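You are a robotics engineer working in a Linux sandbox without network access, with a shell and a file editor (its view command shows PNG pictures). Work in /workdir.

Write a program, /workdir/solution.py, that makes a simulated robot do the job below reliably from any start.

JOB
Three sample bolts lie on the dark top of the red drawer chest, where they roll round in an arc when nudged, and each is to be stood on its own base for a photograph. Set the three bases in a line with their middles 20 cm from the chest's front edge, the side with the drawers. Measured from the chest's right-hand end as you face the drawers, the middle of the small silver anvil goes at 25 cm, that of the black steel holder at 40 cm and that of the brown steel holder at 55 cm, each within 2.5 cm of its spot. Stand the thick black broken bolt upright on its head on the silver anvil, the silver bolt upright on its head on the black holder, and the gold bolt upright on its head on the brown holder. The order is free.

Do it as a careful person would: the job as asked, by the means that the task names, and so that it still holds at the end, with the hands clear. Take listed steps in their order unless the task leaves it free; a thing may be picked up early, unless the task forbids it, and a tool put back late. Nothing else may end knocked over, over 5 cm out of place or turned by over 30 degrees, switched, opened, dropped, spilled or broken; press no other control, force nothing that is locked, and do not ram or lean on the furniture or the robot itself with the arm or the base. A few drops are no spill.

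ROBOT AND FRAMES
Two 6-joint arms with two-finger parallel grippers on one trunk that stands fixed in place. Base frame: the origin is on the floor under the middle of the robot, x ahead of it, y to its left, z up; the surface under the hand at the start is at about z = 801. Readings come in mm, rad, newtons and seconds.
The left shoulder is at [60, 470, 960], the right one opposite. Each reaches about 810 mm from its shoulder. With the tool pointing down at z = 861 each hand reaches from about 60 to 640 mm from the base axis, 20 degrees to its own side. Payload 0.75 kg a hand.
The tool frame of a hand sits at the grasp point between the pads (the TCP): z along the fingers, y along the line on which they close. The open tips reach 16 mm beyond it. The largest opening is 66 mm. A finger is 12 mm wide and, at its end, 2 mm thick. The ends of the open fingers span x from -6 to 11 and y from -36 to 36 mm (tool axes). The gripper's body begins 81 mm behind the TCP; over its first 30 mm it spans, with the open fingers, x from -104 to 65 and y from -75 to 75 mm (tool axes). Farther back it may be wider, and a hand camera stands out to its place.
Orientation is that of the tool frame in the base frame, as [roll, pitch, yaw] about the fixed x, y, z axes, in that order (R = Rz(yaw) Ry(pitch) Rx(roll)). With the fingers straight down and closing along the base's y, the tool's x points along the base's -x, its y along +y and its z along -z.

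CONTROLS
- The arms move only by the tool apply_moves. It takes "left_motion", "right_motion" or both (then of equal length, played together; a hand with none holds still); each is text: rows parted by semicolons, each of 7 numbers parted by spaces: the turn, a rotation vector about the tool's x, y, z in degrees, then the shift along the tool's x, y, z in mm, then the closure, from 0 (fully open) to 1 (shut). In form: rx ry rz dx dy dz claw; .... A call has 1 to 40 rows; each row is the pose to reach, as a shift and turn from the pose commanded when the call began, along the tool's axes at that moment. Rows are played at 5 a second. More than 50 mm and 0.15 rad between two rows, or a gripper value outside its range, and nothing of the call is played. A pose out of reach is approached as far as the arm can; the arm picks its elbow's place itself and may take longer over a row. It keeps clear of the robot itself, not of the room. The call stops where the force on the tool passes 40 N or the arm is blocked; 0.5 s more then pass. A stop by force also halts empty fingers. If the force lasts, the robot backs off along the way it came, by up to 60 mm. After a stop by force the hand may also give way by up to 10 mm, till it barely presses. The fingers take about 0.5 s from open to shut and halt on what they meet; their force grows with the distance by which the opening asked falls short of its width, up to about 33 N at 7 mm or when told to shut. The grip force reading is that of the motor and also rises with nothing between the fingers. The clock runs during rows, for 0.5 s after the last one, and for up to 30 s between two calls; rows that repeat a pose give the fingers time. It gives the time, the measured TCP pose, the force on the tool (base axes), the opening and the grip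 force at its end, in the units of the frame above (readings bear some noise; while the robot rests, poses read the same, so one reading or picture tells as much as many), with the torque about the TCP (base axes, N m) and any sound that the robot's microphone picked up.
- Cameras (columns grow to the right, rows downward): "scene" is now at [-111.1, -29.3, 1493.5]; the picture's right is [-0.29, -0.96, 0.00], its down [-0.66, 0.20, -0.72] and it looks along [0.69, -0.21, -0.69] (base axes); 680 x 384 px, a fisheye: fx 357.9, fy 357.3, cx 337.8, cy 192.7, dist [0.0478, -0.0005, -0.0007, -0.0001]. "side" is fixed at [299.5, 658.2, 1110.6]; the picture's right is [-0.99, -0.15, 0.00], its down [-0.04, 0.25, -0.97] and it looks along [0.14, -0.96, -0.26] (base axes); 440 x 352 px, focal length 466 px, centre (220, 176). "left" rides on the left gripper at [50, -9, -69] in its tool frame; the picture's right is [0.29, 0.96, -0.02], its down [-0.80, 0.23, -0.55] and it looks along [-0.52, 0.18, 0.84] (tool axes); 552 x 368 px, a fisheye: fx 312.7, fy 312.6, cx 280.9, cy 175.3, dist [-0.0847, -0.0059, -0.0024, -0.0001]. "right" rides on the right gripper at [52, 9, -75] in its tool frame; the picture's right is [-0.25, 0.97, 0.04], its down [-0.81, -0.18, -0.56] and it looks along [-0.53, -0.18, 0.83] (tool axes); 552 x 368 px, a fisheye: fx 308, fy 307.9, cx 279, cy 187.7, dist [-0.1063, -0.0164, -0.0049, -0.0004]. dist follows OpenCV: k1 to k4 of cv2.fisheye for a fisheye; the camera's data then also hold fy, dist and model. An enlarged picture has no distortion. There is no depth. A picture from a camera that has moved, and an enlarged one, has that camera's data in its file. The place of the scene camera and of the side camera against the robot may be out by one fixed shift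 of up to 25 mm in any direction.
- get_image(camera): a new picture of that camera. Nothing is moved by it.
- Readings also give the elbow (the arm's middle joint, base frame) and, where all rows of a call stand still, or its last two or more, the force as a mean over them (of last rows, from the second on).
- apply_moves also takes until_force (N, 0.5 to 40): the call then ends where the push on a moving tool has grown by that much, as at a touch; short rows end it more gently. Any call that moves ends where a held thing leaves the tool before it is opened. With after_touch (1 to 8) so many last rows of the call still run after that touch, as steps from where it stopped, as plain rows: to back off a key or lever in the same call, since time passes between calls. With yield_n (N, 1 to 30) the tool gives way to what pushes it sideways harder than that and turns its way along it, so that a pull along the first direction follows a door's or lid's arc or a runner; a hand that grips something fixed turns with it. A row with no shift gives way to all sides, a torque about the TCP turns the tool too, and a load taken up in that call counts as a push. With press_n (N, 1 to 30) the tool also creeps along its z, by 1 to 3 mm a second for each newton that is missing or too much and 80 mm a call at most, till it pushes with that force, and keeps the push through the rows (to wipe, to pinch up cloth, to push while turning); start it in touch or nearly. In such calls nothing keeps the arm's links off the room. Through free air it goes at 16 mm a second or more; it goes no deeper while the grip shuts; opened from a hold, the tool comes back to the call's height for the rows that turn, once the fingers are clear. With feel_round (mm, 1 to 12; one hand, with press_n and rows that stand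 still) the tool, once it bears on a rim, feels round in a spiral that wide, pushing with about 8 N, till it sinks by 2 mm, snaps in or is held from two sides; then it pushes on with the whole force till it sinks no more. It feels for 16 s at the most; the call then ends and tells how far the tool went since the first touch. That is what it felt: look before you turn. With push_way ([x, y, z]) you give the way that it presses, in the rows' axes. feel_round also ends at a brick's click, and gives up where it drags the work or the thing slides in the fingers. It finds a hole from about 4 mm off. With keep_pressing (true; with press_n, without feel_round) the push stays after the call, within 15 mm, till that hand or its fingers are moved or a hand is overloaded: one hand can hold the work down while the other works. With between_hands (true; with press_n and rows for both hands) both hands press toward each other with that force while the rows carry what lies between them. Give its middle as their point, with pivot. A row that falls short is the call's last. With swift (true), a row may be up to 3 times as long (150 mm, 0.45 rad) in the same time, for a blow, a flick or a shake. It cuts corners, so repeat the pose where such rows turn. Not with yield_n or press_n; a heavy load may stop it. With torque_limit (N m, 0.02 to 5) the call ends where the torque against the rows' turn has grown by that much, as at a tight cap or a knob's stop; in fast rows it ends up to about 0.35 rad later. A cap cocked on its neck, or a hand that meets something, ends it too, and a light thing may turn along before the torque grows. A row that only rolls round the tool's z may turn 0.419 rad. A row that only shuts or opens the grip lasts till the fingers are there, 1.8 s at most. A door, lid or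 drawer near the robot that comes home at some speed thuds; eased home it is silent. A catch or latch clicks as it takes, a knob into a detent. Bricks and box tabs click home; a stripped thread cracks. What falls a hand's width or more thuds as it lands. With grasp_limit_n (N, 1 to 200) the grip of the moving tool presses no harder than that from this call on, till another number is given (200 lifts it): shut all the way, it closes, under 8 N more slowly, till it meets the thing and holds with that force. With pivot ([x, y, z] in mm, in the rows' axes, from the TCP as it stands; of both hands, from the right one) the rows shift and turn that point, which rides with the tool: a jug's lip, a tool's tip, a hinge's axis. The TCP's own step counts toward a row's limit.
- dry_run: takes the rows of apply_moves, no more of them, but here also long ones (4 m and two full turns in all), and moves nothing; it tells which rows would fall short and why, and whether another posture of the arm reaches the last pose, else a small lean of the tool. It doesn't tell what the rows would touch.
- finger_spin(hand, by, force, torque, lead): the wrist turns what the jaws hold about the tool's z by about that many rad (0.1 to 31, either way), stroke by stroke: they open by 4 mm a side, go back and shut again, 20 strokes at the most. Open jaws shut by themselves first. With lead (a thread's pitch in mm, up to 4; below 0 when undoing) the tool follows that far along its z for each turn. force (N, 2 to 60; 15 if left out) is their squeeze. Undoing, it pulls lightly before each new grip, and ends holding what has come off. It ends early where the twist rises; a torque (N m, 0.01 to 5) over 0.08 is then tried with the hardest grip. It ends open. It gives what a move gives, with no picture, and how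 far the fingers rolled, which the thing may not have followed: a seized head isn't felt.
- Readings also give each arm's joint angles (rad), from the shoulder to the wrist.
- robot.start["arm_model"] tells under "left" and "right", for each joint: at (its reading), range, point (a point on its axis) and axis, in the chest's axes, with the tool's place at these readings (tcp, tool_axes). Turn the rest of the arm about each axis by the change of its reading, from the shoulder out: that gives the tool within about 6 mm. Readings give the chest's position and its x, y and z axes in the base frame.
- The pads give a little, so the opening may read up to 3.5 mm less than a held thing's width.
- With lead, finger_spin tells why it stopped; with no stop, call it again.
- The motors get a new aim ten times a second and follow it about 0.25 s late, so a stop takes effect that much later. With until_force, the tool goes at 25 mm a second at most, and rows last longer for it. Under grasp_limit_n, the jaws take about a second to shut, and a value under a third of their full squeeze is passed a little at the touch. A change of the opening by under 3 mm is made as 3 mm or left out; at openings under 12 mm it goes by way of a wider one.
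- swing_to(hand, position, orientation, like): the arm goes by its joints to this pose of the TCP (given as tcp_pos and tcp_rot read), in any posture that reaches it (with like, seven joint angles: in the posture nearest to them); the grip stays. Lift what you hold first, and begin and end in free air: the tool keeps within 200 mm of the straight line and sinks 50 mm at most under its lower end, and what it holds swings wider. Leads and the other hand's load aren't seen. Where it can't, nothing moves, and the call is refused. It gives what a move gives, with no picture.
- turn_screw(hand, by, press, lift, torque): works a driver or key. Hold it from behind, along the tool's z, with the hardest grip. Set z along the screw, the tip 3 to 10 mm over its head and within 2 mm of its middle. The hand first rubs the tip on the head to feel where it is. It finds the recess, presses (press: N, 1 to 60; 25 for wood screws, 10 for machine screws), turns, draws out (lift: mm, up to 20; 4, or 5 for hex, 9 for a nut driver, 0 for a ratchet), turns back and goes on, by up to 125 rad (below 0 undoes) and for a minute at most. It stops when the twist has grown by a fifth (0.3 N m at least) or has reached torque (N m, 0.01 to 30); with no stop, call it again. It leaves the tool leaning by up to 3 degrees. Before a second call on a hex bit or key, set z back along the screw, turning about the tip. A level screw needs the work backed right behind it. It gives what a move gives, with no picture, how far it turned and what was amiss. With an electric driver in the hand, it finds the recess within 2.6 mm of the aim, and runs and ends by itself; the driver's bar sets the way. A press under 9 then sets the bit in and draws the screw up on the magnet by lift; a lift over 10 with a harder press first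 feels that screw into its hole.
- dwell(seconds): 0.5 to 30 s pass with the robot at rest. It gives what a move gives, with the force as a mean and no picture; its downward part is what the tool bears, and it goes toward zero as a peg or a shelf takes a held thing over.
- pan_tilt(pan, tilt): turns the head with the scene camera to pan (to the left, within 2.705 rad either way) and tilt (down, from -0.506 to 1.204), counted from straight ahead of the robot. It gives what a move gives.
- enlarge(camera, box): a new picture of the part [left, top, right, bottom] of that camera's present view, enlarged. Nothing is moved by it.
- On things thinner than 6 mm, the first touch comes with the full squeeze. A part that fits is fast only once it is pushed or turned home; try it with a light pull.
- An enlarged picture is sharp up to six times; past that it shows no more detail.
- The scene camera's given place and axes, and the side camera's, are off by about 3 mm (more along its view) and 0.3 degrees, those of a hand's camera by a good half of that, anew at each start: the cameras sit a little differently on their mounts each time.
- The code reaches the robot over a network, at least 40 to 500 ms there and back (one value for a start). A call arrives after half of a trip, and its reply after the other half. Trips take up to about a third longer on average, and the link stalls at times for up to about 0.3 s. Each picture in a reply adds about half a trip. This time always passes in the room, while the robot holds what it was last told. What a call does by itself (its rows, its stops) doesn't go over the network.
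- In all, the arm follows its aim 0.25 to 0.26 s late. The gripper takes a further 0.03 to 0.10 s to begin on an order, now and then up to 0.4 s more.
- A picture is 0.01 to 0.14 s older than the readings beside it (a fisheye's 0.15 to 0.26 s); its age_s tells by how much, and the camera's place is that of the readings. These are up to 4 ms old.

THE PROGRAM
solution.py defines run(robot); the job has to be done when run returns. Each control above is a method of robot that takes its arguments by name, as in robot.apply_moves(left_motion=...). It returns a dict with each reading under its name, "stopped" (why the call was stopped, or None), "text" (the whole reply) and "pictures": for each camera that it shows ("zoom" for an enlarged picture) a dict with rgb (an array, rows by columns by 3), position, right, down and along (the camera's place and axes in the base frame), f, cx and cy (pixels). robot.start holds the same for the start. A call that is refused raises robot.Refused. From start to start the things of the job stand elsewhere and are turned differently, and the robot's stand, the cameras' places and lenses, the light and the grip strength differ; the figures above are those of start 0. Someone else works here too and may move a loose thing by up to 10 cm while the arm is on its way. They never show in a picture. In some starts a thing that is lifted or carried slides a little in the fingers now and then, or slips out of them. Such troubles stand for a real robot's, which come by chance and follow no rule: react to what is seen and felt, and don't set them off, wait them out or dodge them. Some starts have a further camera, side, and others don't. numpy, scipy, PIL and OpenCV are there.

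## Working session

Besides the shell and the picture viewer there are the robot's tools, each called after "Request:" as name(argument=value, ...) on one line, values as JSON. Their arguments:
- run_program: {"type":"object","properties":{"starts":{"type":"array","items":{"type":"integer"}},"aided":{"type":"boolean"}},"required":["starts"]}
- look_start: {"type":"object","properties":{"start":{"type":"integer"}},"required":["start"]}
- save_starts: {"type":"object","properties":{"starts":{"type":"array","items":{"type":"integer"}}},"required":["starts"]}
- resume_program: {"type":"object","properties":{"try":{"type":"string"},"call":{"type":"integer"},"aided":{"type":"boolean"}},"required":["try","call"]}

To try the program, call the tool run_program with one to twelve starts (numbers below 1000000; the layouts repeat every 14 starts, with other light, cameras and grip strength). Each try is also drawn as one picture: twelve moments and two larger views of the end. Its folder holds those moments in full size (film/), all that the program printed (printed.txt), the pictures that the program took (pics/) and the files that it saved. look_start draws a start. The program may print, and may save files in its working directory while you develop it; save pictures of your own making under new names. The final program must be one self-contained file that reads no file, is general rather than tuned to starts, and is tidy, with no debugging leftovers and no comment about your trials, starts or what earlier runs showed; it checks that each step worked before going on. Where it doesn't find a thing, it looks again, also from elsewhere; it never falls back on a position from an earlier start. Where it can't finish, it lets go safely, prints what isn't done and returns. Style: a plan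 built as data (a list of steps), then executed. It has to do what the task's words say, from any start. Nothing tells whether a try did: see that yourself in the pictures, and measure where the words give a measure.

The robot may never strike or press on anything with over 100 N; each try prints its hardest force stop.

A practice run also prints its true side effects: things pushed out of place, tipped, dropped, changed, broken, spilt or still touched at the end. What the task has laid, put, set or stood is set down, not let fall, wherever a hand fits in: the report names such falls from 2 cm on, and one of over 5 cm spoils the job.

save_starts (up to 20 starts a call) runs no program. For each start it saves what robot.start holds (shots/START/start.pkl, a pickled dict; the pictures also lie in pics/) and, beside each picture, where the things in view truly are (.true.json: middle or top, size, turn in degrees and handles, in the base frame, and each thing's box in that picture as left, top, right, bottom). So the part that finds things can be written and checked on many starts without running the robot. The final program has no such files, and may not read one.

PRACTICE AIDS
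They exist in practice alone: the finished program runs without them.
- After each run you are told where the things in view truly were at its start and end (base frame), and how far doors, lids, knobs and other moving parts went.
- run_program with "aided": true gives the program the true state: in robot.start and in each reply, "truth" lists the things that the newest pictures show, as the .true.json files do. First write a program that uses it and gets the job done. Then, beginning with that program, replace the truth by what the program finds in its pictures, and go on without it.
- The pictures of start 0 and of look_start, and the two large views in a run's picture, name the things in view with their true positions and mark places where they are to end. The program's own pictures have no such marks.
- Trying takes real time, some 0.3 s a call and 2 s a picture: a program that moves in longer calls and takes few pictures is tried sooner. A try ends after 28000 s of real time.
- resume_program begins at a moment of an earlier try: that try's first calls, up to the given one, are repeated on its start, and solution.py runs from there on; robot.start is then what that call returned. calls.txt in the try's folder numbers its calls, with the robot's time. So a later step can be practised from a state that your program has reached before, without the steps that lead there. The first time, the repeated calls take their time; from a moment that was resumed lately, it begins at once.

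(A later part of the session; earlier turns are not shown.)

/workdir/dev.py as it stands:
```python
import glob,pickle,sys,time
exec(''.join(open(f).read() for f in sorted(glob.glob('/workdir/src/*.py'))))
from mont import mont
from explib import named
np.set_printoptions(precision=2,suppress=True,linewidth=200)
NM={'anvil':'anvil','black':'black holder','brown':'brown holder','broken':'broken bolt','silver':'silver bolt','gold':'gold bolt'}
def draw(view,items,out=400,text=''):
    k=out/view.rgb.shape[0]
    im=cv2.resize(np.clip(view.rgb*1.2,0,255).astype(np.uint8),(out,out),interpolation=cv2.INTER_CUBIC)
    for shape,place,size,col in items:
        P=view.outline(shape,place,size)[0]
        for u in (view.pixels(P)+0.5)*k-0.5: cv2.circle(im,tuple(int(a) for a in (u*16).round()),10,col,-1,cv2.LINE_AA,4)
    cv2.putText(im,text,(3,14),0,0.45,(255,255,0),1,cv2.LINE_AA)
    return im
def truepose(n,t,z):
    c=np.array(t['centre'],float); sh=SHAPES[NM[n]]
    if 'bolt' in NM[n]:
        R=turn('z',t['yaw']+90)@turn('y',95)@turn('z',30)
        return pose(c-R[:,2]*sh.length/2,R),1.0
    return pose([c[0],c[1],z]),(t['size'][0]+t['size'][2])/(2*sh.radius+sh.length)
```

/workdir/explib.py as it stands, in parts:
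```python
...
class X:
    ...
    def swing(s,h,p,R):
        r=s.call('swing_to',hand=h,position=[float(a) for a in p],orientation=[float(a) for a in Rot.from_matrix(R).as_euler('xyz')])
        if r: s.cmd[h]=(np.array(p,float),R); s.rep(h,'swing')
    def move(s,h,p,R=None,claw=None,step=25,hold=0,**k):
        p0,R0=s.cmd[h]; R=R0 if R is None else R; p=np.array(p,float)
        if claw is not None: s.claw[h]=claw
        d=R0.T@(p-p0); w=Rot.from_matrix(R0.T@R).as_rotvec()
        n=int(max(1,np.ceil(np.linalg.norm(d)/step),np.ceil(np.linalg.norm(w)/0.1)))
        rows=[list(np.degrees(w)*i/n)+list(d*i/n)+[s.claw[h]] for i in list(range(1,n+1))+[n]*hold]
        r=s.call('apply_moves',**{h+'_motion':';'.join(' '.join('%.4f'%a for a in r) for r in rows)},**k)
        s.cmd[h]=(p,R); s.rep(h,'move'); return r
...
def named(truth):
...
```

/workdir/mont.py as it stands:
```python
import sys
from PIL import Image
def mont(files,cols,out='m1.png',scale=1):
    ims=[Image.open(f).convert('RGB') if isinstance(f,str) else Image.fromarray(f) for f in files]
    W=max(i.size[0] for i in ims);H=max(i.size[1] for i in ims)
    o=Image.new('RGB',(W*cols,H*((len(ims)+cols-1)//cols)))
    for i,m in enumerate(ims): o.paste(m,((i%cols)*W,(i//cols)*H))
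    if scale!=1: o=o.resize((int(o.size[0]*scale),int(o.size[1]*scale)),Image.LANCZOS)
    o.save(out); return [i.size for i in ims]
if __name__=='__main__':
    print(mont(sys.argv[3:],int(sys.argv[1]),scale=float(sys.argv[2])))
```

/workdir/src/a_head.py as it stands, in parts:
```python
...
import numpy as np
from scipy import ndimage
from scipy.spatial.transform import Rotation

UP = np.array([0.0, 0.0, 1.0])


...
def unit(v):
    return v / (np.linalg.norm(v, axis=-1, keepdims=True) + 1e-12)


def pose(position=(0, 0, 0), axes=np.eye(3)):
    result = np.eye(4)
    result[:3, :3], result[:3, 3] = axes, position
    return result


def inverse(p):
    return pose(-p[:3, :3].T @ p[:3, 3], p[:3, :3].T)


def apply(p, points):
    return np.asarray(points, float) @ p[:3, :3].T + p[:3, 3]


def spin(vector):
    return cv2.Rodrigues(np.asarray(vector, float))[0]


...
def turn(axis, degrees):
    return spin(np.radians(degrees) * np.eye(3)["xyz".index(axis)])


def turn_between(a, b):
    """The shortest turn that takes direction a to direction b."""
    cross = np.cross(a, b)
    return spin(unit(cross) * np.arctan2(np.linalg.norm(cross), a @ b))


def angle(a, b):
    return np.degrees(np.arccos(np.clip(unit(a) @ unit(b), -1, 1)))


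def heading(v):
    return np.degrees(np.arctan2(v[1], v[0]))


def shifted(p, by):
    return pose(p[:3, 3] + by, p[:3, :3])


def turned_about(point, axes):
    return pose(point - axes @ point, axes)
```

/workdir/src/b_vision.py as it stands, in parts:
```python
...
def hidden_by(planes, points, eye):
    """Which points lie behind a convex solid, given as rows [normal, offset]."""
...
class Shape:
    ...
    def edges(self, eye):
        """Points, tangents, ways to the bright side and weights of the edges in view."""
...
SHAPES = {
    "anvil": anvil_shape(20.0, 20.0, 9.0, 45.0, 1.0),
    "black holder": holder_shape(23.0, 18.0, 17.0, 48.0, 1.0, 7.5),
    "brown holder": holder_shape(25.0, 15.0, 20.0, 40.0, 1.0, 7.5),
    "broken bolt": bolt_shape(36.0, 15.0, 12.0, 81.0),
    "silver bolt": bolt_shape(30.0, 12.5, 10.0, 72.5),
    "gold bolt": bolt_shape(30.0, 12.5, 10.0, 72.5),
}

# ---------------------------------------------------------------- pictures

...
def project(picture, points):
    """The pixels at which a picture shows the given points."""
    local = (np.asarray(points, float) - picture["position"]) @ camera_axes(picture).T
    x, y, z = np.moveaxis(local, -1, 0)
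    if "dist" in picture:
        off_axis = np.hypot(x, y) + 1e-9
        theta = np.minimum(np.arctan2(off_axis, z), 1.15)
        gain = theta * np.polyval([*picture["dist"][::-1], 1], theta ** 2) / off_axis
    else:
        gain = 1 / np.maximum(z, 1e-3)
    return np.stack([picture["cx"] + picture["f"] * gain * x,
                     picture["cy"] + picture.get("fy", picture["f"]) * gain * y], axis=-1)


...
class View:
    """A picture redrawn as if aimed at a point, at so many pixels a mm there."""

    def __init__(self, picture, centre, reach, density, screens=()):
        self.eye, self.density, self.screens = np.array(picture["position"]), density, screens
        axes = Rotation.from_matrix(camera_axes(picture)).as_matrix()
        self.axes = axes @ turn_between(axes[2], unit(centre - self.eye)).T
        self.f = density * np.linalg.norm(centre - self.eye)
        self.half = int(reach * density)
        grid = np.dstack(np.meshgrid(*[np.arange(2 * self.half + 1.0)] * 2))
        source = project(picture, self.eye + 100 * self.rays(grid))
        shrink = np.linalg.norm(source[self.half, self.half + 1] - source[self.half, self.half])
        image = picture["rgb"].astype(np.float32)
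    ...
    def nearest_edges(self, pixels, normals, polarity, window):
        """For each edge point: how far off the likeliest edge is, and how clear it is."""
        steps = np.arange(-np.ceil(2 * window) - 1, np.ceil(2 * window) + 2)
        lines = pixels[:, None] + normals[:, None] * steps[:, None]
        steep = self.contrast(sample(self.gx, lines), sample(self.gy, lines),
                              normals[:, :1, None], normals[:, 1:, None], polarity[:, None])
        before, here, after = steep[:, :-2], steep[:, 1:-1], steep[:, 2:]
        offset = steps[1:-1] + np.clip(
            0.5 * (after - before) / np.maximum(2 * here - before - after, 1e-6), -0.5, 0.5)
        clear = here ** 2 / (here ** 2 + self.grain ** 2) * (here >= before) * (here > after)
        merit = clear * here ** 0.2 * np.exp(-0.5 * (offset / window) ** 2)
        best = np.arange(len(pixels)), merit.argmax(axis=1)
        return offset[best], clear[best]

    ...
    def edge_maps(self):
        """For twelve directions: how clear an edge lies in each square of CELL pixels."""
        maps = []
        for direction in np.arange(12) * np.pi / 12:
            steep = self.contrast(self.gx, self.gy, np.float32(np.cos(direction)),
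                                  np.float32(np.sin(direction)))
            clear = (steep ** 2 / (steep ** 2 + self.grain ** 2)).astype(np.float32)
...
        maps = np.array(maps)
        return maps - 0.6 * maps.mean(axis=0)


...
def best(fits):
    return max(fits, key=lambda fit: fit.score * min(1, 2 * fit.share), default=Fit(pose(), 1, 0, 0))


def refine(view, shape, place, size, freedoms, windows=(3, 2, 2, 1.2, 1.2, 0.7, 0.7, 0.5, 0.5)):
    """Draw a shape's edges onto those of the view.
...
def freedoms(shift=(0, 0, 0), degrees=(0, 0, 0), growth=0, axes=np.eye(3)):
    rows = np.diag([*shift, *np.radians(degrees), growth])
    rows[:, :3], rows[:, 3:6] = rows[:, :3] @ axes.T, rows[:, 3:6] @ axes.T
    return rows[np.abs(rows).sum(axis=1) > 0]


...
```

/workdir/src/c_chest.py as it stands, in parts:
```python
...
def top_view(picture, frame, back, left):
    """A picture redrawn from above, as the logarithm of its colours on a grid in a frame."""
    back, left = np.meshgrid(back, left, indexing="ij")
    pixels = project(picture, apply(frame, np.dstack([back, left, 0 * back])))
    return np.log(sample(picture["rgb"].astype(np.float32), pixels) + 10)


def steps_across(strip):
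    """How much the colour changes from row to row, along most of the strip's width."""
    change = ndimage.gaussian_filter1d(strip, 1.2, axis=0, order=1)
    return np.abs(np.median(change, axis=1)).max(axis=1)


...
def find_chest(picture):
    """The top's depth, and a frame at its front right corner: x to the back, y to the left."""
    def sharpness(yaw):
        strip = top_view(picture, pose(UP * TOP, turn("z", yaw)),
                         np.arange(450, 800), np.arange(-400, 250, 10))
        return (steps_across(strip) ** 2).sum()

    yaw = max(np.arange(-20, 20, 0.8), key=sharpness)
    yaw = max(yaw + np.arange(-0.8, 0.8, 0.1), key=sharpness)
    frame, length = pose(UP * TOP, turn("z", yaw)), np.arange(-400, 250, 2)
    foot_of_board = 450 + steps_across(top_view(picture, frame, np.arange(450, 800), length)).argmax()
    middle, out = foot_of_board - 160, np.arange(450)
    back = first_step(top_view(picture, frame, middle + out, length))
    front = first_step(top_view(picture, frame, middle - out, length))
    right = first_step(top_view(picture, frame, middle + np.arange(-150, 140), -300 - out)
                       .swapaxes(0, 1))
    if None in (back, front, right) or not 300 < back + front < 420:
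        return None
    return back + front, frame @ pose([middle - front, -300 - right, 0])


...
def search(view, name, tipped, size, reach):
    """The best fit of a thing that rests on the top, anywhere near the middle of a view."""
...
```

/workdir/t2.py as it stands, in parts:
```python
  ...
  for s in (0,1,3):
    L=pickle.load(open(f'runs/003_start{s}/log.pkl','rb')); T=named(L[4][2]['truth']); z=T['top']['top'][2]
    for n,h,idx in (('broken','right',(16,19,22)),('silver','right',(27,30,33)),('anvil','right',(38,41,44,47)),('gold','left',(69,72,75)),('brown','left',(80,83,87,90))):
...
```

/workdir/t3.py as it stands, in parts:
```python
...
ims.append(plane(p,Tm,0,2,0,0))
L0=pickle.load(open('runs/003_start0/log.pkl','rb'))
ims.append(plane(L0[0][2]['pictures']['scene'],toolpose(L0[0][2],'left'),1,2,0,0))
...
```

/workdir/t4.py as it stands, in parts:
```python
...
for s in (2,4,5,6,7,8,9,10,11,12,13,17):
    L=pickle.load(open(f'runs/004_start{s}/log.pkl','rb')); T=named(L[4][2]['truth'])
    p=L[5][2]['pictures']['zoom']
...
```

```bash
cd /workdir && cat > t8.py <<'E'
from dev import *
rows=[]
for s in (0,1,3,2,4,5,6,7,8,9,10,11,12,13,17):
    L=pickle.load(open(f'runs/00{3 if s in(0,1,3) else 4}_start{s}/log.pkl','rb')); T=named(L[4][2]['truth'])
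    p=L[5][2]['pictures']['zoom']
    d,F=find_chest(p); A=[];B=[];S=[]
    for i,n in enumerate(NM):
        z=L[8+i][2]['pictures']['zoom']; v=View(z,np.array(T[n]['centre']),100,2.0); sh=SHAPES[NM[n]]
        f=search(v,NM[n],'bolt' in NM[n],1.0,45)
        f=refine(v,sh,f.place,f.size,freedoms((5,5,0),(0,0,8),0.05),(1,1,.7,.5,.5))
        if 'bolt' in NM[n]: S.append(f.size)
        m=apply(f.place,UP*f.size*(sh.length+4*(n=='broken'))/2); A.append(m[0]+1j*m[1]); B.append(T[n]['centre'][0]+1j*T[n]['centre'][1])
    A=np.array(A);B=np.array(B); k,t=np.linalg.lstsq(np.c_[A,A*0+1],B,rcond=None)[0]
    c=T['top']['top']; yaw=np.radians(heading(F[:,0]))+np.angle(k)
    o=((F[0,3]+1j*F[1,3])*k+t-c[0]-1j*c[1])*np.exp(-1j*yaw)
    r=np.r_[abs(k)*100,d*abs(k),o.real,o.imag,np.array(S)*abs(k)*100,(k*A+t-B).real,(k*A+t-B).imag]; rows.append(r); print(s,r.round(1))
print(np.mean(rows,0).round(1));print(np.std(rows,0).round(1))
E
python t8.py
```

```text
0 [ 102.   350.9 -166.  -897.6   99.3   98.9   98.4   -0.3    0.4    0.     0.3   -0.1   -0.3   -0.1   -0.1   -0.2    0.2   -0.     0.2]
1 [ 100.1  354.3 -167.4 -895.9   99.8   99.3   98.9    0.7    0.4    0.8   -0.2   -0.8   -0.9   -0.2    0.3   -0.1    0.4    0.    -0.5]
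3 [ 101.3  352.4 -165.6 -896.6   99.3   99.    98.7    0.2    0.5    0.5   -0.1   -0.3   -0.8    0.2   -0.1   -0.4   -0.2    0.3    0.2]
2 [ 102.2  353.6 -166.2 -896.5  100.    99.1   98.9    0.5    1.     1.2   -0.4   -1.1   -1.2    0.3   -0.3    0.5    0.1    0.2   -0.8]
4 [ 101.1  353.9 -166.6 -896.7   99.5   99.    98.5    0.9   -0.     1.3   -0.4   -0.9   -0.9    0.     0.1   -0.3    0.8   -0.3   -0.3]
5 [ 100.   354.  -166.8 -895.9   99.4   98.9   99.2    0.5    0.1    1.9   -0.5   -0.6   -1.4    0.9   -0.8    0.5    0.5   -0.6   -0.5]
6 [ 102.4  353.2 -166.9 -896.8   99.6   99.2   98.8    0.5   -0.1    1.    -0.5    0.2   -1.1   -0.2   -0.3   -0.1    0.6   -0.     0.1]
7 [ 100.7  352.6 -165.  -895.9   99.6   99.1   98.6    0.9    0.2    0.9   -0.8   -0.4   -0.8    0.2    0.1   -0.     0.3   -0.3   -0.4]
8 [ 101.9  352.5 -166.1 -897.2   99.5   99.3   98.5   -0.2    0.5    0.4   -0.    -0.1   -0.6    0.1   -0.2    0.4   -0.     0.    -0.3]
9 [ 101.7  354.1 -166.8 -896.8   99.5   99.1   98.5    0.5    0.8    0.6   -0.3   -0.7   -0.9    0.1    0.3   -0.5    0.2   -0.1    0. ]
10 [ 101.5  353.2 -166.4 -896.    99.6   98.8   98.8    0.2    0.3    0.3    0.3   -0.8   -0.3   -0.1   -0.1    0.3    0.3   -0.    -0.3]
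11 [ 102.1  353.3 -166.  -896.2   99.5   99.    98.9    0.5    0.6    0.5   -0.5   -0.3   -0.9    0.3   -0.3    0.3    0.3   -0.2   -0.4]
12 [ 102.3  353.  -166.5 -896.8   99.4   99.1   98.7   -0.1    0.6    0.4   -0.5    0.3   -0.7    0.3    0.2    0.2    0.3   -0.8   -0.2]
13 [ 102.2  354.5 -166.5 -897.4   99.6   99.1   98.9    0.5    0.3    0.8   -0.4   -0.5   -0.7    0.5    0.3   -0.1    0.3   -0.6   -0.4]
17 [  99.   354.5 -165.3 -897.   100.    98.3   98.8    0.7    0.2    0.6   -0.2   -0.5   -0.8   -0.1   -0.1   -0.6   -0.1    0.8    0.1]
[ 101.4  353.3 -166.3 -896.6   99.6   99.    98.7    0.4    0.4    0.7   -0.3   -0.4   -0.8    0.1   -0.1   -0.     0.3   -0.1   -0.2]
[1.  0.9 0.6 0.5 0.2 0.2 0.2 0.3 0.3 0.5 0.3 0.4 0.3 0.3 0.3 0.4 0.2 0.4 0.3]
```

```bash
cd /workdir && df -h . | tail -1; du -sh runs; ls runs/003_start0 runs/003_start0/pics | head -30; cat > t9.py <<'E'
from dev import *
L=pickle.load(open('runs/003_start0/log.pkl','rb'))
prev=L[0][3]
for n,k,r,l in L[1:]:
    if n=='swing_to':
        h=k['hand']; print(round(l['t']-prev['t'],1),np.array(l[h+'_joint angles'])-prev[h+'_joint angles'], r['text'][:150].replace('\n','|'))
    prev=l
seen=set()
for s in (0,1,3):
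  for n,k,r,l in pickle.load(open(f'runs/003_start{s}/log.pkl','rb'))[1:]:
    t=r['text'].split('t:')[0][:400]
    if n=='apply_moves' and t[:25] not in seen: seen.add(t[:25]); print(repr(t),r['stopped'])
# board height
for s in (2,5,9):
    L=pickle.load(open(f'runs/004_start{s}/log.pkl','rb')); p=L[5][2]['pictures']['zoom']; d,F=find_chest(p)
    a=steps_across(top_view(p,F@pose([d+5,0,0],turn('y',-90)),np.arange(0,320),np.arange(0,800,4)))
    print(np.flatnonzero((a>0.03)&(a==ndimage.maximum_filter1d(a,5))))
E
python t9.py
```

```text
/dev/vda        252G  2.0G   80G   3% /
585M	runs
runs/003_start0:
calls.txt
film
film.png
log.pkl
pics
printed.txt
solution.py

runs/003_start0/pics:
000_left.json
000_left.png
000_right.json
000_right.png
000_scene.json
000_scene.png
000_side.json
000_side.png
005_scene.json
005_scene.png
006_zoom.json
006_zoom.png
007_zoom.json
007_zoom.png
008_zoom.json
008_zoom.png
009_zoom.json
009_zoom.png
010_zoom.json
010_zoom.png
2.2 [-1.26 -0.71  0.    0.93  0.   -0.21 -1.25] t: 2.2|left_tcp_pos: [332.5, 518.9, 1043.4]|left_tcp_rot: [-3.138, -0.025, -3.14]|left_ft_force: [12.4, 0.9, 5.5]|left_moment: [-0.15, 0.34, 0.01]|lef
2.3 [-1.36 -0.37  0.    0.41  0.   -0.02 -1.36] t: 4.5|left_tcp_pos: [331.7, 518.7, 1043.3]|left_tcp_rot: [-3.138, -0.025, -3.14]|left_ft_force: [11.9, 0.6, 5.0]|left_moment: [-0.08, 0.32, 0.02]|lef
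4.1 [ 1.45  0.15  0.   -0.01 -0.01 -0.15  1.45] t: 9.9|left_tcp_pos: [331.7, 518.8, 1043.3]|left_tcp_rot: [-3.138, -0.025, -3.14]|left_ft_force: [12.6, 1.3, 4.4]|left_moment: [-0.1, 0.34, 0.04]|left
2.4 [-1.42 -0.37  0.   -0.03  0.03  0.48 -1.42] t: 47.5|left_tcp_pos: [331.6, 518.8, 1043.4]|left_tcp_rot: [-3.138, -0.023, -3.14]|left_ft_force: [12.1, 1.8, 4.7]|left_moment: [-0.13, 0.33, 0.05]|le
1.6 [ 0.75  0.23  0.   -0.08 -0.   -0.15  0.75] t: 49.1|left_tcp_pos: [347.5, 285.7, 995.8]|left_tcp_rot: [3.129, -0.012, 3.142]|left_ft_force: [-10.8, 7.1, -3.9]|left_moment: [0.27, 0.25, -0.07]|le
1.7 [-0.75 -0.26  0.    0.1   0.    0.16 -0.75] t: 69.5|left_tcp_pos: [333.2, 519.0, 1043.6]|left_tcp_rot: [-3.138, -0.019, -3.141]|left_ft_force: [11.6, 1.3, 3.4]|left_moment: [-0.04, -0.32, 0.03]|
'' None
[  2 219 246]
[  1 224 250]
[  1 221 245]
```

```bash
cd /workdir && mkdir -p old && cp -r src old/src1 && mv t[1-9].py old/ && python - <<'E'
s=open('src/b_vision.py').read()
a=s.index('# ---------------------------------------------------------------- pictures')
shapes=s[:a].rstrip()+'''


def box_points(low, high, spacing):
    """A grid of points on the faces of a box."""
    lines = [np.linspace(a, b, 2 + int(abs(b - a) / spacing)) for a, b in zip(low, high)]
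    points = np.array(list(itertools.product(*lines)))
    return points[((points == low) | (points == high)).any(axis=1)]


class Thing(namedtuple("Thing", "name place size score", defaults=(pose(), 1.0, 0.0))):
    """A base or bolt at a pose; score tells how well that matched a picture."""

    shape = property(lambda self: SHAPES[self.name])
    is_bolt = property(lambda self: self.name in BASE_OF)
    foot = property(lambda self: self.place[:3, 3])
    axis = property(lambda self: self.place[:3, 2])
    top = property(lambda self: self.foot + self.axis * self.size * self.shape.length)
    middle = property(lambda self: (self.foot + self.top) / 2)
    upright = property(lambda self: self.axis[2] > 0.9)
    thickness = property(lambda self: 2 * self.size * self.shape.drums[1][0])

    def at(self, place):
        return self._replace(place=place)

    def moved(self, by):
        return self.at(shifted(self.place, by))

    def solids(self):
        """Its convex parts, each as rows [normal, offset]."""
        return [np.c_[normals, self.size * planes[:, 3] + normals @ self.foot]
                for planes in self.shape.solids
                for normals in [planes[:, :3] @ self.place[:3, :3].T]]

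    def skin(self):
        """Points all over its surface."""
        around = np.arange(8) * np.pi / 4
        return apply(self.place, self.size * np.vstack([
            np.c_[radius * np.cos(around), radius * np.sin(around), height + 0 * around]
            for radius, low, high in self.shape.drums for height in np.linspace(low, high, 4)]))

    def distance(self, points):
        x, y, z = apply(inverse(self.place), points).T / self.size
        return self.size * np.min([
            np.hypot(np.maximum(np.hypot(x, y) - radius, 0), z - np.clip(z, low, high))
            for radius, low, high in self.shape.drums], axis=0)

    def resting(self, tipped, yaw=0):
        """The thing standing or lying on the chest's top, its middle over the origin."""
        (foot, _, step), (post, _, length) = self.size * np.array(self.shape.drums)
        place = pose()
        if tipped:
            foot *= np.cos(np.pi / 6) if self.is_bolt else 1
            droop = np.degrees(np.arctan2(foot - post, length - step)) * (self.name != "anvil")
            axes = turn("y", 90 + droop) @ turn("z", 30)
            place = pose([-length / 2, 0, foot - axes[2, 2] * step], axes)
        return self.at(pose(UP * TOP, turn("z", yaw)) @ place)
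'''
open('src/b_shapes.py','w').write(shapes)
E
rm src/b_vision.py src/c_chest.py
python - <<'E'
s=open('/workdir/src/a_head.py').read()
s=s.replace('''from scipy import ndimage
''','''from scipy import ndimage
from scipy.spatial import ConvexHull
''').replace('''UP = np.array([0.0, 0.0, 1.0])
''','''# The job: each base's spot (from the chest's front edge, from its right end), each bolt's base.
SPOT_OF = {"anvil": (200, 250), "black holder": (200, 400), "brown holder": (200, 550)}
BASE_OF = {"broken bolt": "anvil", "silver bolt": "black holder", "gold bolt": "brown holder"}

TOP = 800.0     # the height given to the chest's top; cameras and hands are measured against it
UP = np.array([0.0, 0.0, 1.0])


class Setback(Exception):
    """A step cannot go on as it was planned."""
''')
open('/workdir/src/a_head.py','w').write(s)
E
cat > src/c_pictures.py <<'E'


# ---------------------------------------------------------------- pictures

CELL = 3    # pixels to a square of the coarse search


def camera_axes(picture):
    return np.array([picture["right"], picture["down"], picture["along"]], float)


def carried(picture, by):
    """The picture with its camera's pose changed by a pose."""
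    right, down, along = camera_axes(picture) @ by[:3, :3].T
    return dict(picture, position=apply(by, picture["position"]),
                right=right, down=down, along=along)


def project(picture, points):
    """The pixels at which a picture shows the given points."""
    local = (np.asarray(points, float) - picture["position"]) @ camera_axes(picture).T
    x, y, z = np.moveaxis(local, -1, 0)
    if "dist" in picture:
        off_axis = np.hypot(x, y) + 1e-9
        theta = np.minimum(np.arctan2(off_axis, z), 1.15)
        gain = theta * np.polyval([*picture["dist"][::-1], 1], theta ** 2) / off_axis
    else:
        gain = 1 / np.maximum(z, 1e-3)
    return np.stack([picture["cx"] + picture["f"] * gain * x,
                     picture["cy"] + picture.get("fy", picture["f"]) * gain * y], axis=-1)


def sample(image, pixels):
    return cv2.remap(image, pixels.astype(np.float32), None, cv2.INTER_LINEAR,
                     borderMode=cv2.BORDER_REPLICATE)


def within(image, pixels, margin=0):
    size = np.array(image.shape[1::-1]) - 1
    return ((pixels >= margin) & (pixels <= size - margin)).all(axis=-1)


def contrast(gx, gy, nx, ny, polarity=0):
    """How steeply a picture changes across an edge, less its change along the edge."""
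    across, along = gx * nx + gy * ny, gy * nx - gx * ny
    steep = np.sqrt((across ** 2).mean(axis=-1))
    steep = np.where(polarity * across.sum(axis=-1) < 0, 0.1 * steep, steep)
    return np.maximum(steep - 1.5 * np.sqrt((along ** 2).mean(axis=-1)), 0)


class View:
    """A picture redrawn as if aimed at a point, at so many pixels a mm there.

    Screens are convex solids that hide what lies behind them.
    """

    def __init__(self, picture, centre, reach, density, screens=()):
        self.eye, self.density, self.screens = np.array(picture["position"]), density, screens
        axes = Rotation.from_matrix(camera_axes(picture)).as_matrix()
        self.axes = axes @ turn_between(axes[2], unit(centre - self.eye)).T
        self.f = density * np.linalg.norm(centre - self.eye)
        self.half = int(reach * density)
        grid = np.dstack(np.meshgrid(*[np.arange(2 * self.half + 1.0)] * 2))
        source = project(picture, self.eye + 100 * self.rays(grid))
        shrink = np.linalg.norm(source[self.half, self.half + 1] - source[self.half, self.half])
        image = picture["rgb"].astype(np.float32)
        image = cv2.GaussianBlur(image, (0, 0), max(0.5, 0.45 * shrink))
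        self.rgb = sample(image, source)
        self.valid = ndimage.binary_erosion(within(image, source, 1), iterations=2)
        smooth = cv2.GaussianBlur(self.rgb, (0, 0), 0.8)
        self.gx = cv2.Sobel(smooth, -1, 1, 0, scale=1 / 8) * self.valid[..., None]
        self.gy = cv2.Sobel(smooth, -1, 0, 1, scale=1 / 8) * self.valid[..., None]
        size = np.sqrt((self.gx ** 2 + self.gy ** 2).mean(axis=2))[self.valid]
        self.grain = 0.4 + 2.5 * (np.percentile(size, 35) if size.size else 1)

    def rays(self, pixels):
        flat = (pixels - self.half) / self.f
        return unit(np.concatenate([flat, np.ones_like(flat[..., :1])], axis=-1) @ self.axes)

    def pixels(self, points):
        local = (points - self.eye) @ self.axes.T
        return self.half + self.f * local[..., :2] / np.maximum(local[..., 2:], 1e-3)

    def shows(self, points):
        pixels = self.pixels(points)
        shown = within(self.rgb, pixels)
        column, row = pixels[shown].round().astype(int).T
        shown[shown] = self.valid[row, column]
        for planes in self.screens:
            shown &= ~hidden_by(planes, points, self.eye)
        return shown

    def outline(self, thing):
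        """A thing's edges here: points, normals, polarity, weights and the share in view."""
        axes = thing.place[:3, :3]
        points, tangents, bright, weight = thing.shape.edges(
            (self.eye - thing.foot) @ axes / thing.size)
        points = apply(thing.place, thing.size * points)
        pixels = self.pixels(points)
        tangents = self.pixels(points + tangents @ axes.T) - pixels
        weight = weight * np.minimum(1, np.linalg.norm(tangents, axis=1) / self.density)
        normals = unit(tangents[:, ::-1] * [1, -1])
        to_bright = self.pixels(points + bright @ axes.T) - pixels
        polarity = np.sign((to_bright * normals).sum(axis=1).round(3))
        keep = self.shows(points)
        share = weight[keep].sum() / (weight.sum() + 1e-9)
        return points[keep], normals[keep], polarity[keep], weight[keep], share

    def colour(self, thing):
        """The name of the colour inside a thing's outline, judged against the top around it."""
        points = self.outline(thing)[0]
        on_axis = thing.foot + np.outer((points - thing.foot) @ thing.axis, thing.axis)
        inner = sample(self.rgb, self.pixels((points + on_axis) / 2)[None])[0]
        red, green, blue = np.log((np.median(inner, axis=0) + 10)
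                                  / (np.percentile(self.rgb[self.valid], 40, axis=0) + 10))
        if green - blue > 0.33:
            return "gold"
        return "brown" if red - green > 0.25 else "black" if green < -0.5 else "silver"

    def nearest_edges(self, pixels, normals, polarity, window):
        """For each edge point: how far off the likeliest edge is, and how clear it is."""
        steps = np.arange(-np.ceil(2 * window) - 1, np.ceil(2 * window) + 2)
        lines = pixels[:, None] + normals[:, None] * steps[:, None]
        steep = contrast(sample(self.gx, lines), sample(self.gy, lines),
                         normals[:, :1, None], normals[:, 1:, None], polarity[:, None])
        before, here, after = steep[:, :-2], steep[:, 1:-1], steep[:, 2:]
        offset = steps[1:-1] + np.clip(
            0.5 * (after - before) / np.maximum(2 * here - before - after, 1e-6), -0.5, 0.5)
        clear = here ** 2 / (here ** 2 + self.grain ** 2) * (here >= before) * (here > after)
        merit = clear * here ** 0.2 * np.exp(-0.5 * (offset / window) ** 2)
        chosen = np.arange(len(pixels)), merit.argmax(axis=1)
        return offset[chosen], clear[chosen]

    @functools.cached_property
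    def edge_maps(self):
        """For twelve directions: how clear an edge lies in each square of CELL pixels."""
        maps = []
        for direction in np.arange(12, dtype=np.float32) * np.pi / 12:
            steep = contrast(self.gx, self.gy, np.cos(direction), np.sin(direction))
            clear = (steep ** 2 / (steep ** 2 + self.grain ** 2)).astype(np.float32)
            clear = cv2.dilate(clear, np.ones((CELL, CELL), np.uint8))
            maps.append(cv2.GaussianBlur(clear, (0, 0), 0.5 * CELL)[::CELL, ::CELL])
        maps = np.array(maps)
        return maps - 0.6 * maps.mean(axis=0)

    def slide(self, thing, reach):
        """Slide a thing's outline over the view: the best (merit, ray through its middle)."""
        points, normals, _, weight, _ = self.outline(thing)
        if len(points) < 20:
            return []
        span = int(reach * self.density / CELL)
        cells = (self.pixels(points) / CELL).round().astype(int)
        bins = (np.arctan2(normals[:, 1], normals[:, 0]) * 12 / np.pi).round().astype(int) % 12
        padded = np.pad(self.edge_maps, ((0, 0), (span, span + 2), (span, span + 2)))
        side = 2 * span + 1
        merit = np.zeros((side, side), np.float32)
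        for (column, row), direction, share in zip(cells, bins, (weight / weight.sum()).tolist()):
            merit += share * padded[direction, row:row + side, column:column + side]
        peaks = np.argwhere(merit == cv2.dilate(merit, np.ones((5, 5), np.uint8)))
        peaks = peaks[np.argsort(-merit[tuple(peaks.T)])[:2]]
        middle = self.pixels(thing.middle)
        return [(merit[tuple(p)], self.rays(middle + CELL * (p[::-1] - span))) for p in peaks]

    def refine(self, thing, ways, windows=(3, 2, 2, 1.2, 1.2, 0.7, 0.7, 0.5, 0.5)):
        """Draw a thing's edges onto those of the view, by the ways that freedoms() gives."""
        spent = np.zeros(len(ways))
        for window in (*windows, None):
            points, normals, polarity, weight, share = self.outline(thing)
            if len(points) < 20:
                return thing._replace(score=0.0)
            pixels = self.pixels(points)
            offset, clear = self.nearest_edges(pixels, normals, polarity,
                                               max(1.0, (window or windows[-1]) * self.density))
            if window is None:
                near = np.exp(-0.5 * (offset / max(0.8, 0.5 * self.density)) ** 2)
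                score = np.average(clear * near, weights=weight) * min(1, 3 * share)
                return thing._replace(score=score)
            flow = (ways[:, None, :3] + np.cross(ways[:, None, 3:6], points - thing.middle)
                    + ways[:, None, 6:] * (points - thing.foot))
            slopes = ((self.pixels(points + 0.01 * flow) - pixels) * normals).sum(axis=2).T * 100
            spread, step = max(0.5, 0.6 * window * self.density), 0 * spent
            for _ in range(3):
                trust = 0.3 * weight * clear / (spread ** 2 + (offset - slopes @ step) ** 2)
                step = np.linalg.solve((slopes.T * trust) @ slopes + np.eye(len(spent)),
                                       (slopes.T * trust) @ offset - spent)
            spent += step
            change = step @ ways
            place = turned_about(thing.middle, spin(change[3:6])) @ thing.place
            thing = Thing(thing.name, shifted(place, change[:3]), thing.size * (1 + change[6]))


def freedoms(shift=(0, 0, 0), degrees=(0, 0, 0), growth=0, axes=np.eye(3)):
    """The ways in which a thing may be off, each at its likely size.

    A row holds a shift (3), a turn about its middle (3) and a growth about its foot (1).
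    """
    rows = np.diag([*shift, *np.radians(degrees), growth])
    rows[:, :3], rows[:, 3:6] = rows[:, :3] @ axes.T, rows[:, 3:6] @ axes.T
    return rows[np.abs(rows).sum(axis=1) > 0]


def best_fit(view, thing, guesses, ways):
    """Refine the likeliest of the guesses, which are (merit, thing), and keep the best."""
    likeliest = sorted(guesses, key=lambda guess: -guess[0])[:4]
    return max((view.refine(guess, ways) for _, guess in likeliest),
               key=lambda fit: fit.score, default=thing._replace(score=0.0))


def find_resting(view, variants, reach, growth=0):
    """The best fit near a view's middle among variants of a thing, each kept at its height."""
    def on_ray(thing, ray):
        return thing.moved(view.eye - thing.middle
                           + ray * (thing.middle[2] - view.eye[2]) / ray[2])

    guesses = [(merit, on_ray(thing, ray)) for thing in variants
               for merit, ray in view.slide(on_ray(thing, view.axes[2]), reach)]
    ways = freedoms((5, 5, 0), (0, 0, 8), growth)
    fit = best_fit(view, variants[0], guesses, ways)
    if fit.is_bolt and not fit.upright:
        rolled = [(0, fit.at(fit.place @ pose(axes=turn("z", roll)))) for roll in (0, -20, 20)]
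        rolling = freedoms(degrees=(0, 0, 5), axes=fit.place[:3, :3])
        fit = best_fit(view, fit, rolled, np.vstack([ways, rolling]))
    return fit


def find_near(picture, variants, reach, ways, screens):
    """The best fit in a hand's picture among variants of a thing, up to reach mm off."""
    thing = variants[0]
    view = View(picture, thing.middle, thing.shape.length / 2 + 20 + reach, 2.0, screens)
    guesses = []
    for variant, farther in itertools.product(variants, np.arange(-(reach // 12), 1 + reach // 12)):
        sight = variant.middle - view.eye
        distance = np.linalg.norm(sight) + 9 * farther
        guesses += [(merit, variant.moved(ray * distance - sight)) for merit, ray
                    in view.slide(variant.moved(unit(sight) * distance - sight), reach)]
    fit = best_fit(view, thing, guesses + [(np.inf, thing)], ways)
    view = View(picture, fit.middle, thing.shape.length / 2 + 20, 3.0, screens)
    return view.refine(fit, ways, (1, 0.7, 0.7, 0.5, 0.5, 0.4))
E
cat > src/d_world.py <<'E'


# ---------------------------------------------------------------- the chest and what is on it

DEPTH = 356.0   # of the chest's top, up to the board at its back; it gives the scene its scale
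BEVEL = 3.0     # of the top's edges
BOARD = 230.0   # the board's height over the top
COLOUR_OF = {"anvil": "silver", "black holder": "black", "brown holder": "brown",
             "broken bolt": "black", "silver bolt": "silver", "gold bolt": "gold"}
SURE = 0.38     # the least score of a fit that is believed


def top_view(picture, frame, back, left):
    """A picture redrawn from above: the logarithm of its colours on a grid in a frame."""
    back, left = np.meshgrid(back, left, indexing="ij")
    pixels = project(picture, apply(frame, np.dstack([back, left, 0 * back])))
    return np.log(sample(picture["rgb"].astype(np.float32), pixels) + 10)


def steps_across(strip):
    """How much the colour changes from row to row, over most of a strip's width."""
    change = ndimage.gaussian_filter1d(strip, 1.2, axis=0, order=1)
    return np.abs(np.median(change, axis=1)).max(axis=1)


def first_step(strip):
    """The row of the first long edge in a strip."""
    size = steps_across(strip)
    rows = np.flatnonzero((size > 0.03) & (size == ndimage.maximum_filter1d(size, 5)))
    if not len(rows):
        raise Setback("an edge of the chest is not in view")
    return rows[0] + 0.0


def find_chest(picture):
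    """The top's depth, and a frame at its front right corner: x to the back, y to the left."""
    def far_steps(yaw):
        return steps_across(top_view(picture, pose(UP * TOP, turn("z", yaw)), far, length[::5]))

    far, length, out = np.arange(450, 800), np.arange(-400, 250, 2), np.arange(450)
    yaw = 0
    for offsets in (np.arange(-20, 20, 0.8), np.arange(-0.8, 0.8, 0.1)):
        yaw = max(yaw + offsets, key=lambda trial: (far_steps(trial) ** 2).sum())
    frame, middle = pose(UP * TOP, turn("z", yaw)), far[far_steps(yaw).argmax()] - DEPTH / 2
    back = first_step(top_view(picture, frame, middle + out, length))
    front = first_step(top_view(picture, frame, middle - out, length)) + BEVEL
    right = first_step(top_view(picture, frame, middle + np.arange(-140, 140), -300 - out)
                       .swapaxes(0, 1)) + BEVEL
    if abs(back + front - DEPTH) > 0.1 * DEPTH:
        raise Setback("the chest's top was not recognised")
    return back + front, frame @ pose([middle - front, -300 - right, 0])


class World:
    """What the scene camera has seen: the chest, the job's things and other small things."""

    def __init__(self, robot):
        self.robot, self.camera_shift = robot, pose()
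        self.chest, self.things, self.sizes, self.clutter = None, {}, {}, []
        self.wide, self.close_ups = None, []

    def face(self, pan, tilt):
        self.robot.pan_tilt(pan=pan, tilt=tilt)
        self.wide = self.robot.get_image(camera="scene")["pictures"]["scene"]

    def enlarged(self, point, half):
        limit = np.array(self.wide["rgb"].shape[1::-1]) - half
        centre = np.clip(project(carried(self.wide, self.camera_shift), point), half, limit)
        box = np.r_[centre - half, centre + half].astype(int).tolist()
        return carried(self.robot.enlarge(camera="scene", box=box)["pictures"]["zoom"],
                       self.camera_shift)

    def measure_chest(self):
        """Find the chest, and from its depth the camera's height over it."""
        picture = self.enlarged([450, -100, TOP], 190)
        depth, _ = find_chest(picture)
        shift = pose(UP * (picture["position"][2] - TOP) * (DEPTH / depth - 1))
        _, self.chest = find_chest(carried(picture, shift))
        self.camera_shift = shift

    def screens(self, point, but):
        """The solids of the things around a point."""
        return [solid for thing in self.things.values()
                if thing.name not in but and np.linalg.norm(thing.middle - point) < 170
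                for solid in thing.solids()]

    def view(self, point, name):
        """A close view of a point, from a new picture unless one of this survey shows it."""
        picture = next((p for p in self.close_ups
                        if within(p["rgb"], project(p, point), len(p["rgb"]) / 4)), None)
        if picture is None:
            picture = self.enlarged(point, 56)
            self.close_ups.append(picture)
        return View(picture, point, 85, 2.0, self.screens(point, [name]))

    def accept(self, fits):
        """Take in the best of the fits, given as (view, thing), that can be what it seems."""
        for view, thing in sorted(fits, key=lambda fit: -fit[1].score):
            if (thing.score > SURE and view.colour(thing) == COLOUR_OF[thing.name]
                    and all(other.distance([thing.middle])[0] > 3
                            for other in self.things.values() if other.name != thing.name)):
                self.things[thing.name] = thing
                self.sizes.setdefault(thing.name, thing.size)
                return

    def busy_spots(self):
        """The places on the top where something with sharp edges lies."""
        picture = self.enlarged(apply(self.chest, [DEPTH / 2, 400, 0]), 190)
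        back, left = np.arange(9, DEPTH - 6, 2), np.arange(9, 900, 2)
        image = top_view(picture, self.chest, back, left)
        slope = np.hypot(*[ndimage.gaussian_filter(image, (0.8, 0.8, 0), order)
                           for order in ((1, 0, 0), (0, 1, 0))]).max(axis=2)
        busy = ndimage.gaussian_filter(np.minimum(slope / 0.08, 1) ** 2, 6)
        peaks = np.argwhere((busy == ndimage.maximum_filter(busy, 21)) & (busy > 0.4))
        return [apply(self.chest, [back[row], left[column], 0]) for row, column in peaks]

    def search(self, name, spots, tipped):
        thing = Thing(name, size=self.sizes.get(name, 1.0))
        yaws = range(0, 360, 8) if tipped else range(0, 60 if thing.is_bolt else 1, 15)
        variants = [thing.resting(tipped, yaw) for yaw in yaws]
        growth = 0 if thing.is_bolt or name in self.sizes else 0.05
        places = [(spot, variants) for spot in spots]
        if thing.is_bolt and not tipped:
            places += [(base.top + UP * thing.shape.length / 2,
                        [variant.moved(base.top - base.foot) for variant in variants])
                       for base in self.things.values() if base.upright and not base.is_bolt]
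        self.accept((view, find_resting(view, variants, 40, growth))
                    for spot, variants in places for view in [self.view(spot, name)])

    def survey(self):
        """Find each thing where it was last, or else anywhere on the top."""
        self.close_ups = []
        for thing in sorted(self.things.values(), key=lambda known: not known.is_bolt):
            view = self.view(thing.middle, thing.name)
            del self.things[thing.name]
            self.accept([(view, find_resting(view, [thing], 30))])
        if len(self.things) < len(SHAPES):
            spots = self.busy_spots()
            for usual, name in itertools.product((True, False), SHAPES):
                if name not in self.things:
                    self.search(name, spots, tipped=usual == (name in BASE_OF))
            self.clutter = [spot for spot in spots if all(
                thing.distance([spot])[0] > 25 for thing in self.things.values())]

    def spot(self, name):
        return apply(self.chest, [*SPOT_OF[name], 0])

    def distance(self, points, things):
        """How far each point is from the board and from the given things."""
        back, left, up = apply(inverse(self.chest), points).T
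        board = np.linalg.norm(np.maximum([DEPTH - back, -30 - left, up - BOARD], 0), axis=0)
        return np.min([board] + [thing.distance(points) for thing in things], axis=0)
E
cat > dev.py <<'E'
import glob,pickle,sys,time
exec(compile(''.join(open(f).read() for f in sorted(glob.glob('/workdir/src/*.py'))),'src','exec'))
from mont import mont
from explib import named
np.set_printoptions(precision=2,suppress=True,linewidth=200)
NM={'anvil':'anvil','black':'black holder','brown':'brown holder','broken':'broken bolt','silver':'silver bolt','gold':'gold bolt'}
def draw(view,items,out=400,text=''):
    k=out/view.rgb.shape[0]
    im=cv2.resize((255*(np.clip(view.rgb,0,255)/255)**0.75).astype(np.uint8),(out,out),interpolation=cv2.INTER_CUBIC)
    for thing,col in items:
        P=view.outline(thing)[0]
        for u in (view.pixels(P)+0.5)*k-0.5: cv2.circle(im,tuple(int(a) for a in (u*16).round()),10,col,-1,cv2.LINE_AA,4)
    cv2.putText(im,text,(3,14),0,0.45,(255,255,0),1,cv2.LINE_AA)
    return im
class FakeCam:
    def __init__(s,n):
        s.L=pickle.load(open(f'/workdir/runs/00{3 if n in(0,1,3) else 4}_start{n}/log.pkl','rb')); s.start=s.L[0][2]; s.T=named(s.L[4][2]['truth'])
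    def pan_tilt(s,**k): pass
    def get_image(s,camera): return s.L[4][2]
    def enlarge(s,camera,box):
        if box[2]-box[0]>300: return s.L[5][2]
        c=np.reshape(box,(2,2)).mean(0)
        return min((e for e in s.L[8:15] if e[0]=='enlarge'),key=lambda e:np.abs(np.reshape(e[1]['box'],(2,2)).mean(0)-c).max())[2]
E
cat > t1.py <<'E'
from dev import *
W={}
for s in (0,1,2,3,4,5,6,7,8,9,10,11,12,13,17):
    r=FakeCam(s); w=World(r); t0=time.time(); w.face(0,0); w.measure_chest(); w.survey(); t1=time.time(); w.survey()
    print(s,'%.1f %.1f'%(t1-t0,time.time()-t1),w.camera_shift[2,3].round(),[(k,round(float(w.things[n].score),2),(w.things[n].middle-r.T[k]['centre'])[:2].round().tolist()) if n in w.things else None for k,n in NM.items()],len(w.clutter))
    W[s]=(w.chest,[tuple(t) for t in w.things.values()],w.clutter)
pickle.dump(W,open('worlds.pkl','wb'))
E
python t1.py
```

```text
0 10.4 0.9 18.0 [('anvil', 0.55, [7.0, 11.0]), ('black', 0.72, [7.0, 13.0]), ('brown', 0.71, [6.0, 14.0]), ('broken', 0.6, [5.0, 10.0]), ('silver', 0.61, [6.0, 11.0]), ('gold', 0.61, [5.0, 14.0])] 2
1 11.9 0.9 -2.0 [('anvil', 0.55, [2.0, -20.0]), ('black', 0.74, [1.0, -21.0]), ('brown', 0.74, [1.0, -22.0]), ('broken', 0.6, [-0.0, -19.0]), ('silver', 0.65, [1.0, -21.0]), ('gold', 0.62, [-0.0, -23.0])] 1
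2 10.7 0.9 14.0 [('anvil', 0.59, [-5.0, 11.0]), ('black', 0.73, [-5.0, 10.0]), ('brown', 0.77, [-5.0, 10.0]), ('broken', 0.63, [-7.0, 11.0]), ('silver', 0.66, [-6.0, 11.0]), ('gold', 0.65, [-7.0, 9.0])] 3
3 9.5 1.0 10.0 [('anvil', 0.56, [-16.0, -2.0]), ('black', 0.7, [-16.0, -2.0]), ('brown', 0.71, [-16.0, -2.0]), ('broken', 0.51, [-18.0, -3.0]), ('silver', 0.58, [-16.0, -2.0]), ('gold', 0.54, [-17.0, -1.0])] 1
4 11.8 0.9 6.0 [('anvil', 0.57, [8.0, -14.0]), ('black', 0.74, [10.0, -15.0]), ('brown', 0.72, [12.0, -16.0]), ('broken', 0.55, [6.0, -12.0]), ('silver', 0.6, [8.0, -14.0]), ('gold', 0.52, [11.0, -15.0])] 2
5 11.1 0.8 -2.0 [('anvil', 0.58, [-15.0, 10.0]), ('black', 0.74, [-10.0, 8.0]), ('brown', 0.76, [-7.0, 7.0]), ('broken', 0.6, [-17.0, 11.0]), ('silver', 0.63, [-13.0, 10.0]), ('gold', 0.65, [-9.0, 8.0])] 2
6 11.3 0.8 16.0 [('anvil', 0.59, [-1.0, 22.0]), ('black', 0.74, [-4.0, 22.0]), ('brown', 0.75, [-4.0, 22.0]), ('broken', 0.62, [-4.0, 22.0]), ('silver', 0.68, [-2.0, 21.0]), ('gold', 0.66, [-5.0, 21.0])] 1
7 10.8 0.9 6.0 [('anvil', 0.58, [13.0, -7.0]), ('black', 0.73, [14.0, -7.0]), ('brown', 0.74, [15.0, -6.0]), ('broken', 0.63, [10.0, -7.0]), ('silver', 0.66, [13.0, -7.0]), ('gold', 0.61, [13.0, -6.0])] 1
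8 9.6 0.9 14.0 [('anvil', 0.56, [-2.0, 14.0]), ('black', 0.72, [-0.0, 15.0]), ('brown', 0.72, [0.0, 15.0]), ('broken', 0.56, [-3.0, 14.0]), ('silver', 0.64, [-1.0, 15.0]), ('gold', 0.58, [-0.0, 15.0])] 2
9 11.5 0.9 10.0 [('anvil', 0.56, [9.0, -6.0]), ('black', 0.72, [9.0, -7.0]), ('brown', 0.73, [9.0, -9.0]), ('broken', 0.59, [7.0, -6.0]), ('silver', 0.58, [9.0, -7.0]), ('gold', 0.59, [9.0, -8.0])] 1
10 10.9 0.9 10.0 [('anvil', 0.57, [-4.0, -12.0]), ('black', 0.73, [-4.0, -12.0]), ('brown', 0.76, [-4.0, -12.0]), ('broken', 0.6, [-5.0, -12.0]), ('silver', 0.59, [-4.0, -12.0]), ('gold', 0.61, [-5.0, -13.0])] 1
11 10.8 0.9 14.0 [('anvil', 0.52, [16.0, 0.0]), ('black', 0.7, [17.0, -1.0]), ('brown', 0.71, [17.0, -1.0]), ('broken', 0.6, [14.0, 0.0]), ('silver', 0.59, [16.0, -1.0]), ('gold', 0.57, [16.0, -1.0])] 2
12 10.3 0.9 16.0 [('anvil', 0.57, [1.0, -7.0]), ('black', 0.73, [1.0, -7.0]), ('brown', 0.74, [1.0, -7.0]), ('broken', 0.62, [-1.0, -7.0]), ('silver', 0.61, [2.0, -8.0]), ('gold', 0.57, [1.0, -7.0])] 1
13 11.9 0.9 12.0 [('anvil', 0.53, [6.0, -6.0]), ('black', 0.73, [7.0, -8.0]), ('brown', 0.72, [9.0, -9.0]), ('broken', 0.58, [3.0, -5.0]), ('silver', 0.63, [6.0, -7.0]), ('gold', 0.64, [8.0, -9.0])] 1
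17 9.4 0.9 -9.0 [('anvil', 0.57, [6.0, -10.0]), ('black', 0.74, [3.0, -12.0]), ('brown', 0.74, [2.0, -13.0]), ('broken', 0.58, [3.0, -11.0]), ('silver', 0.54, [4.0, -11.0]), ('gold', 0.56, [1.0, -13.0])] 1
```

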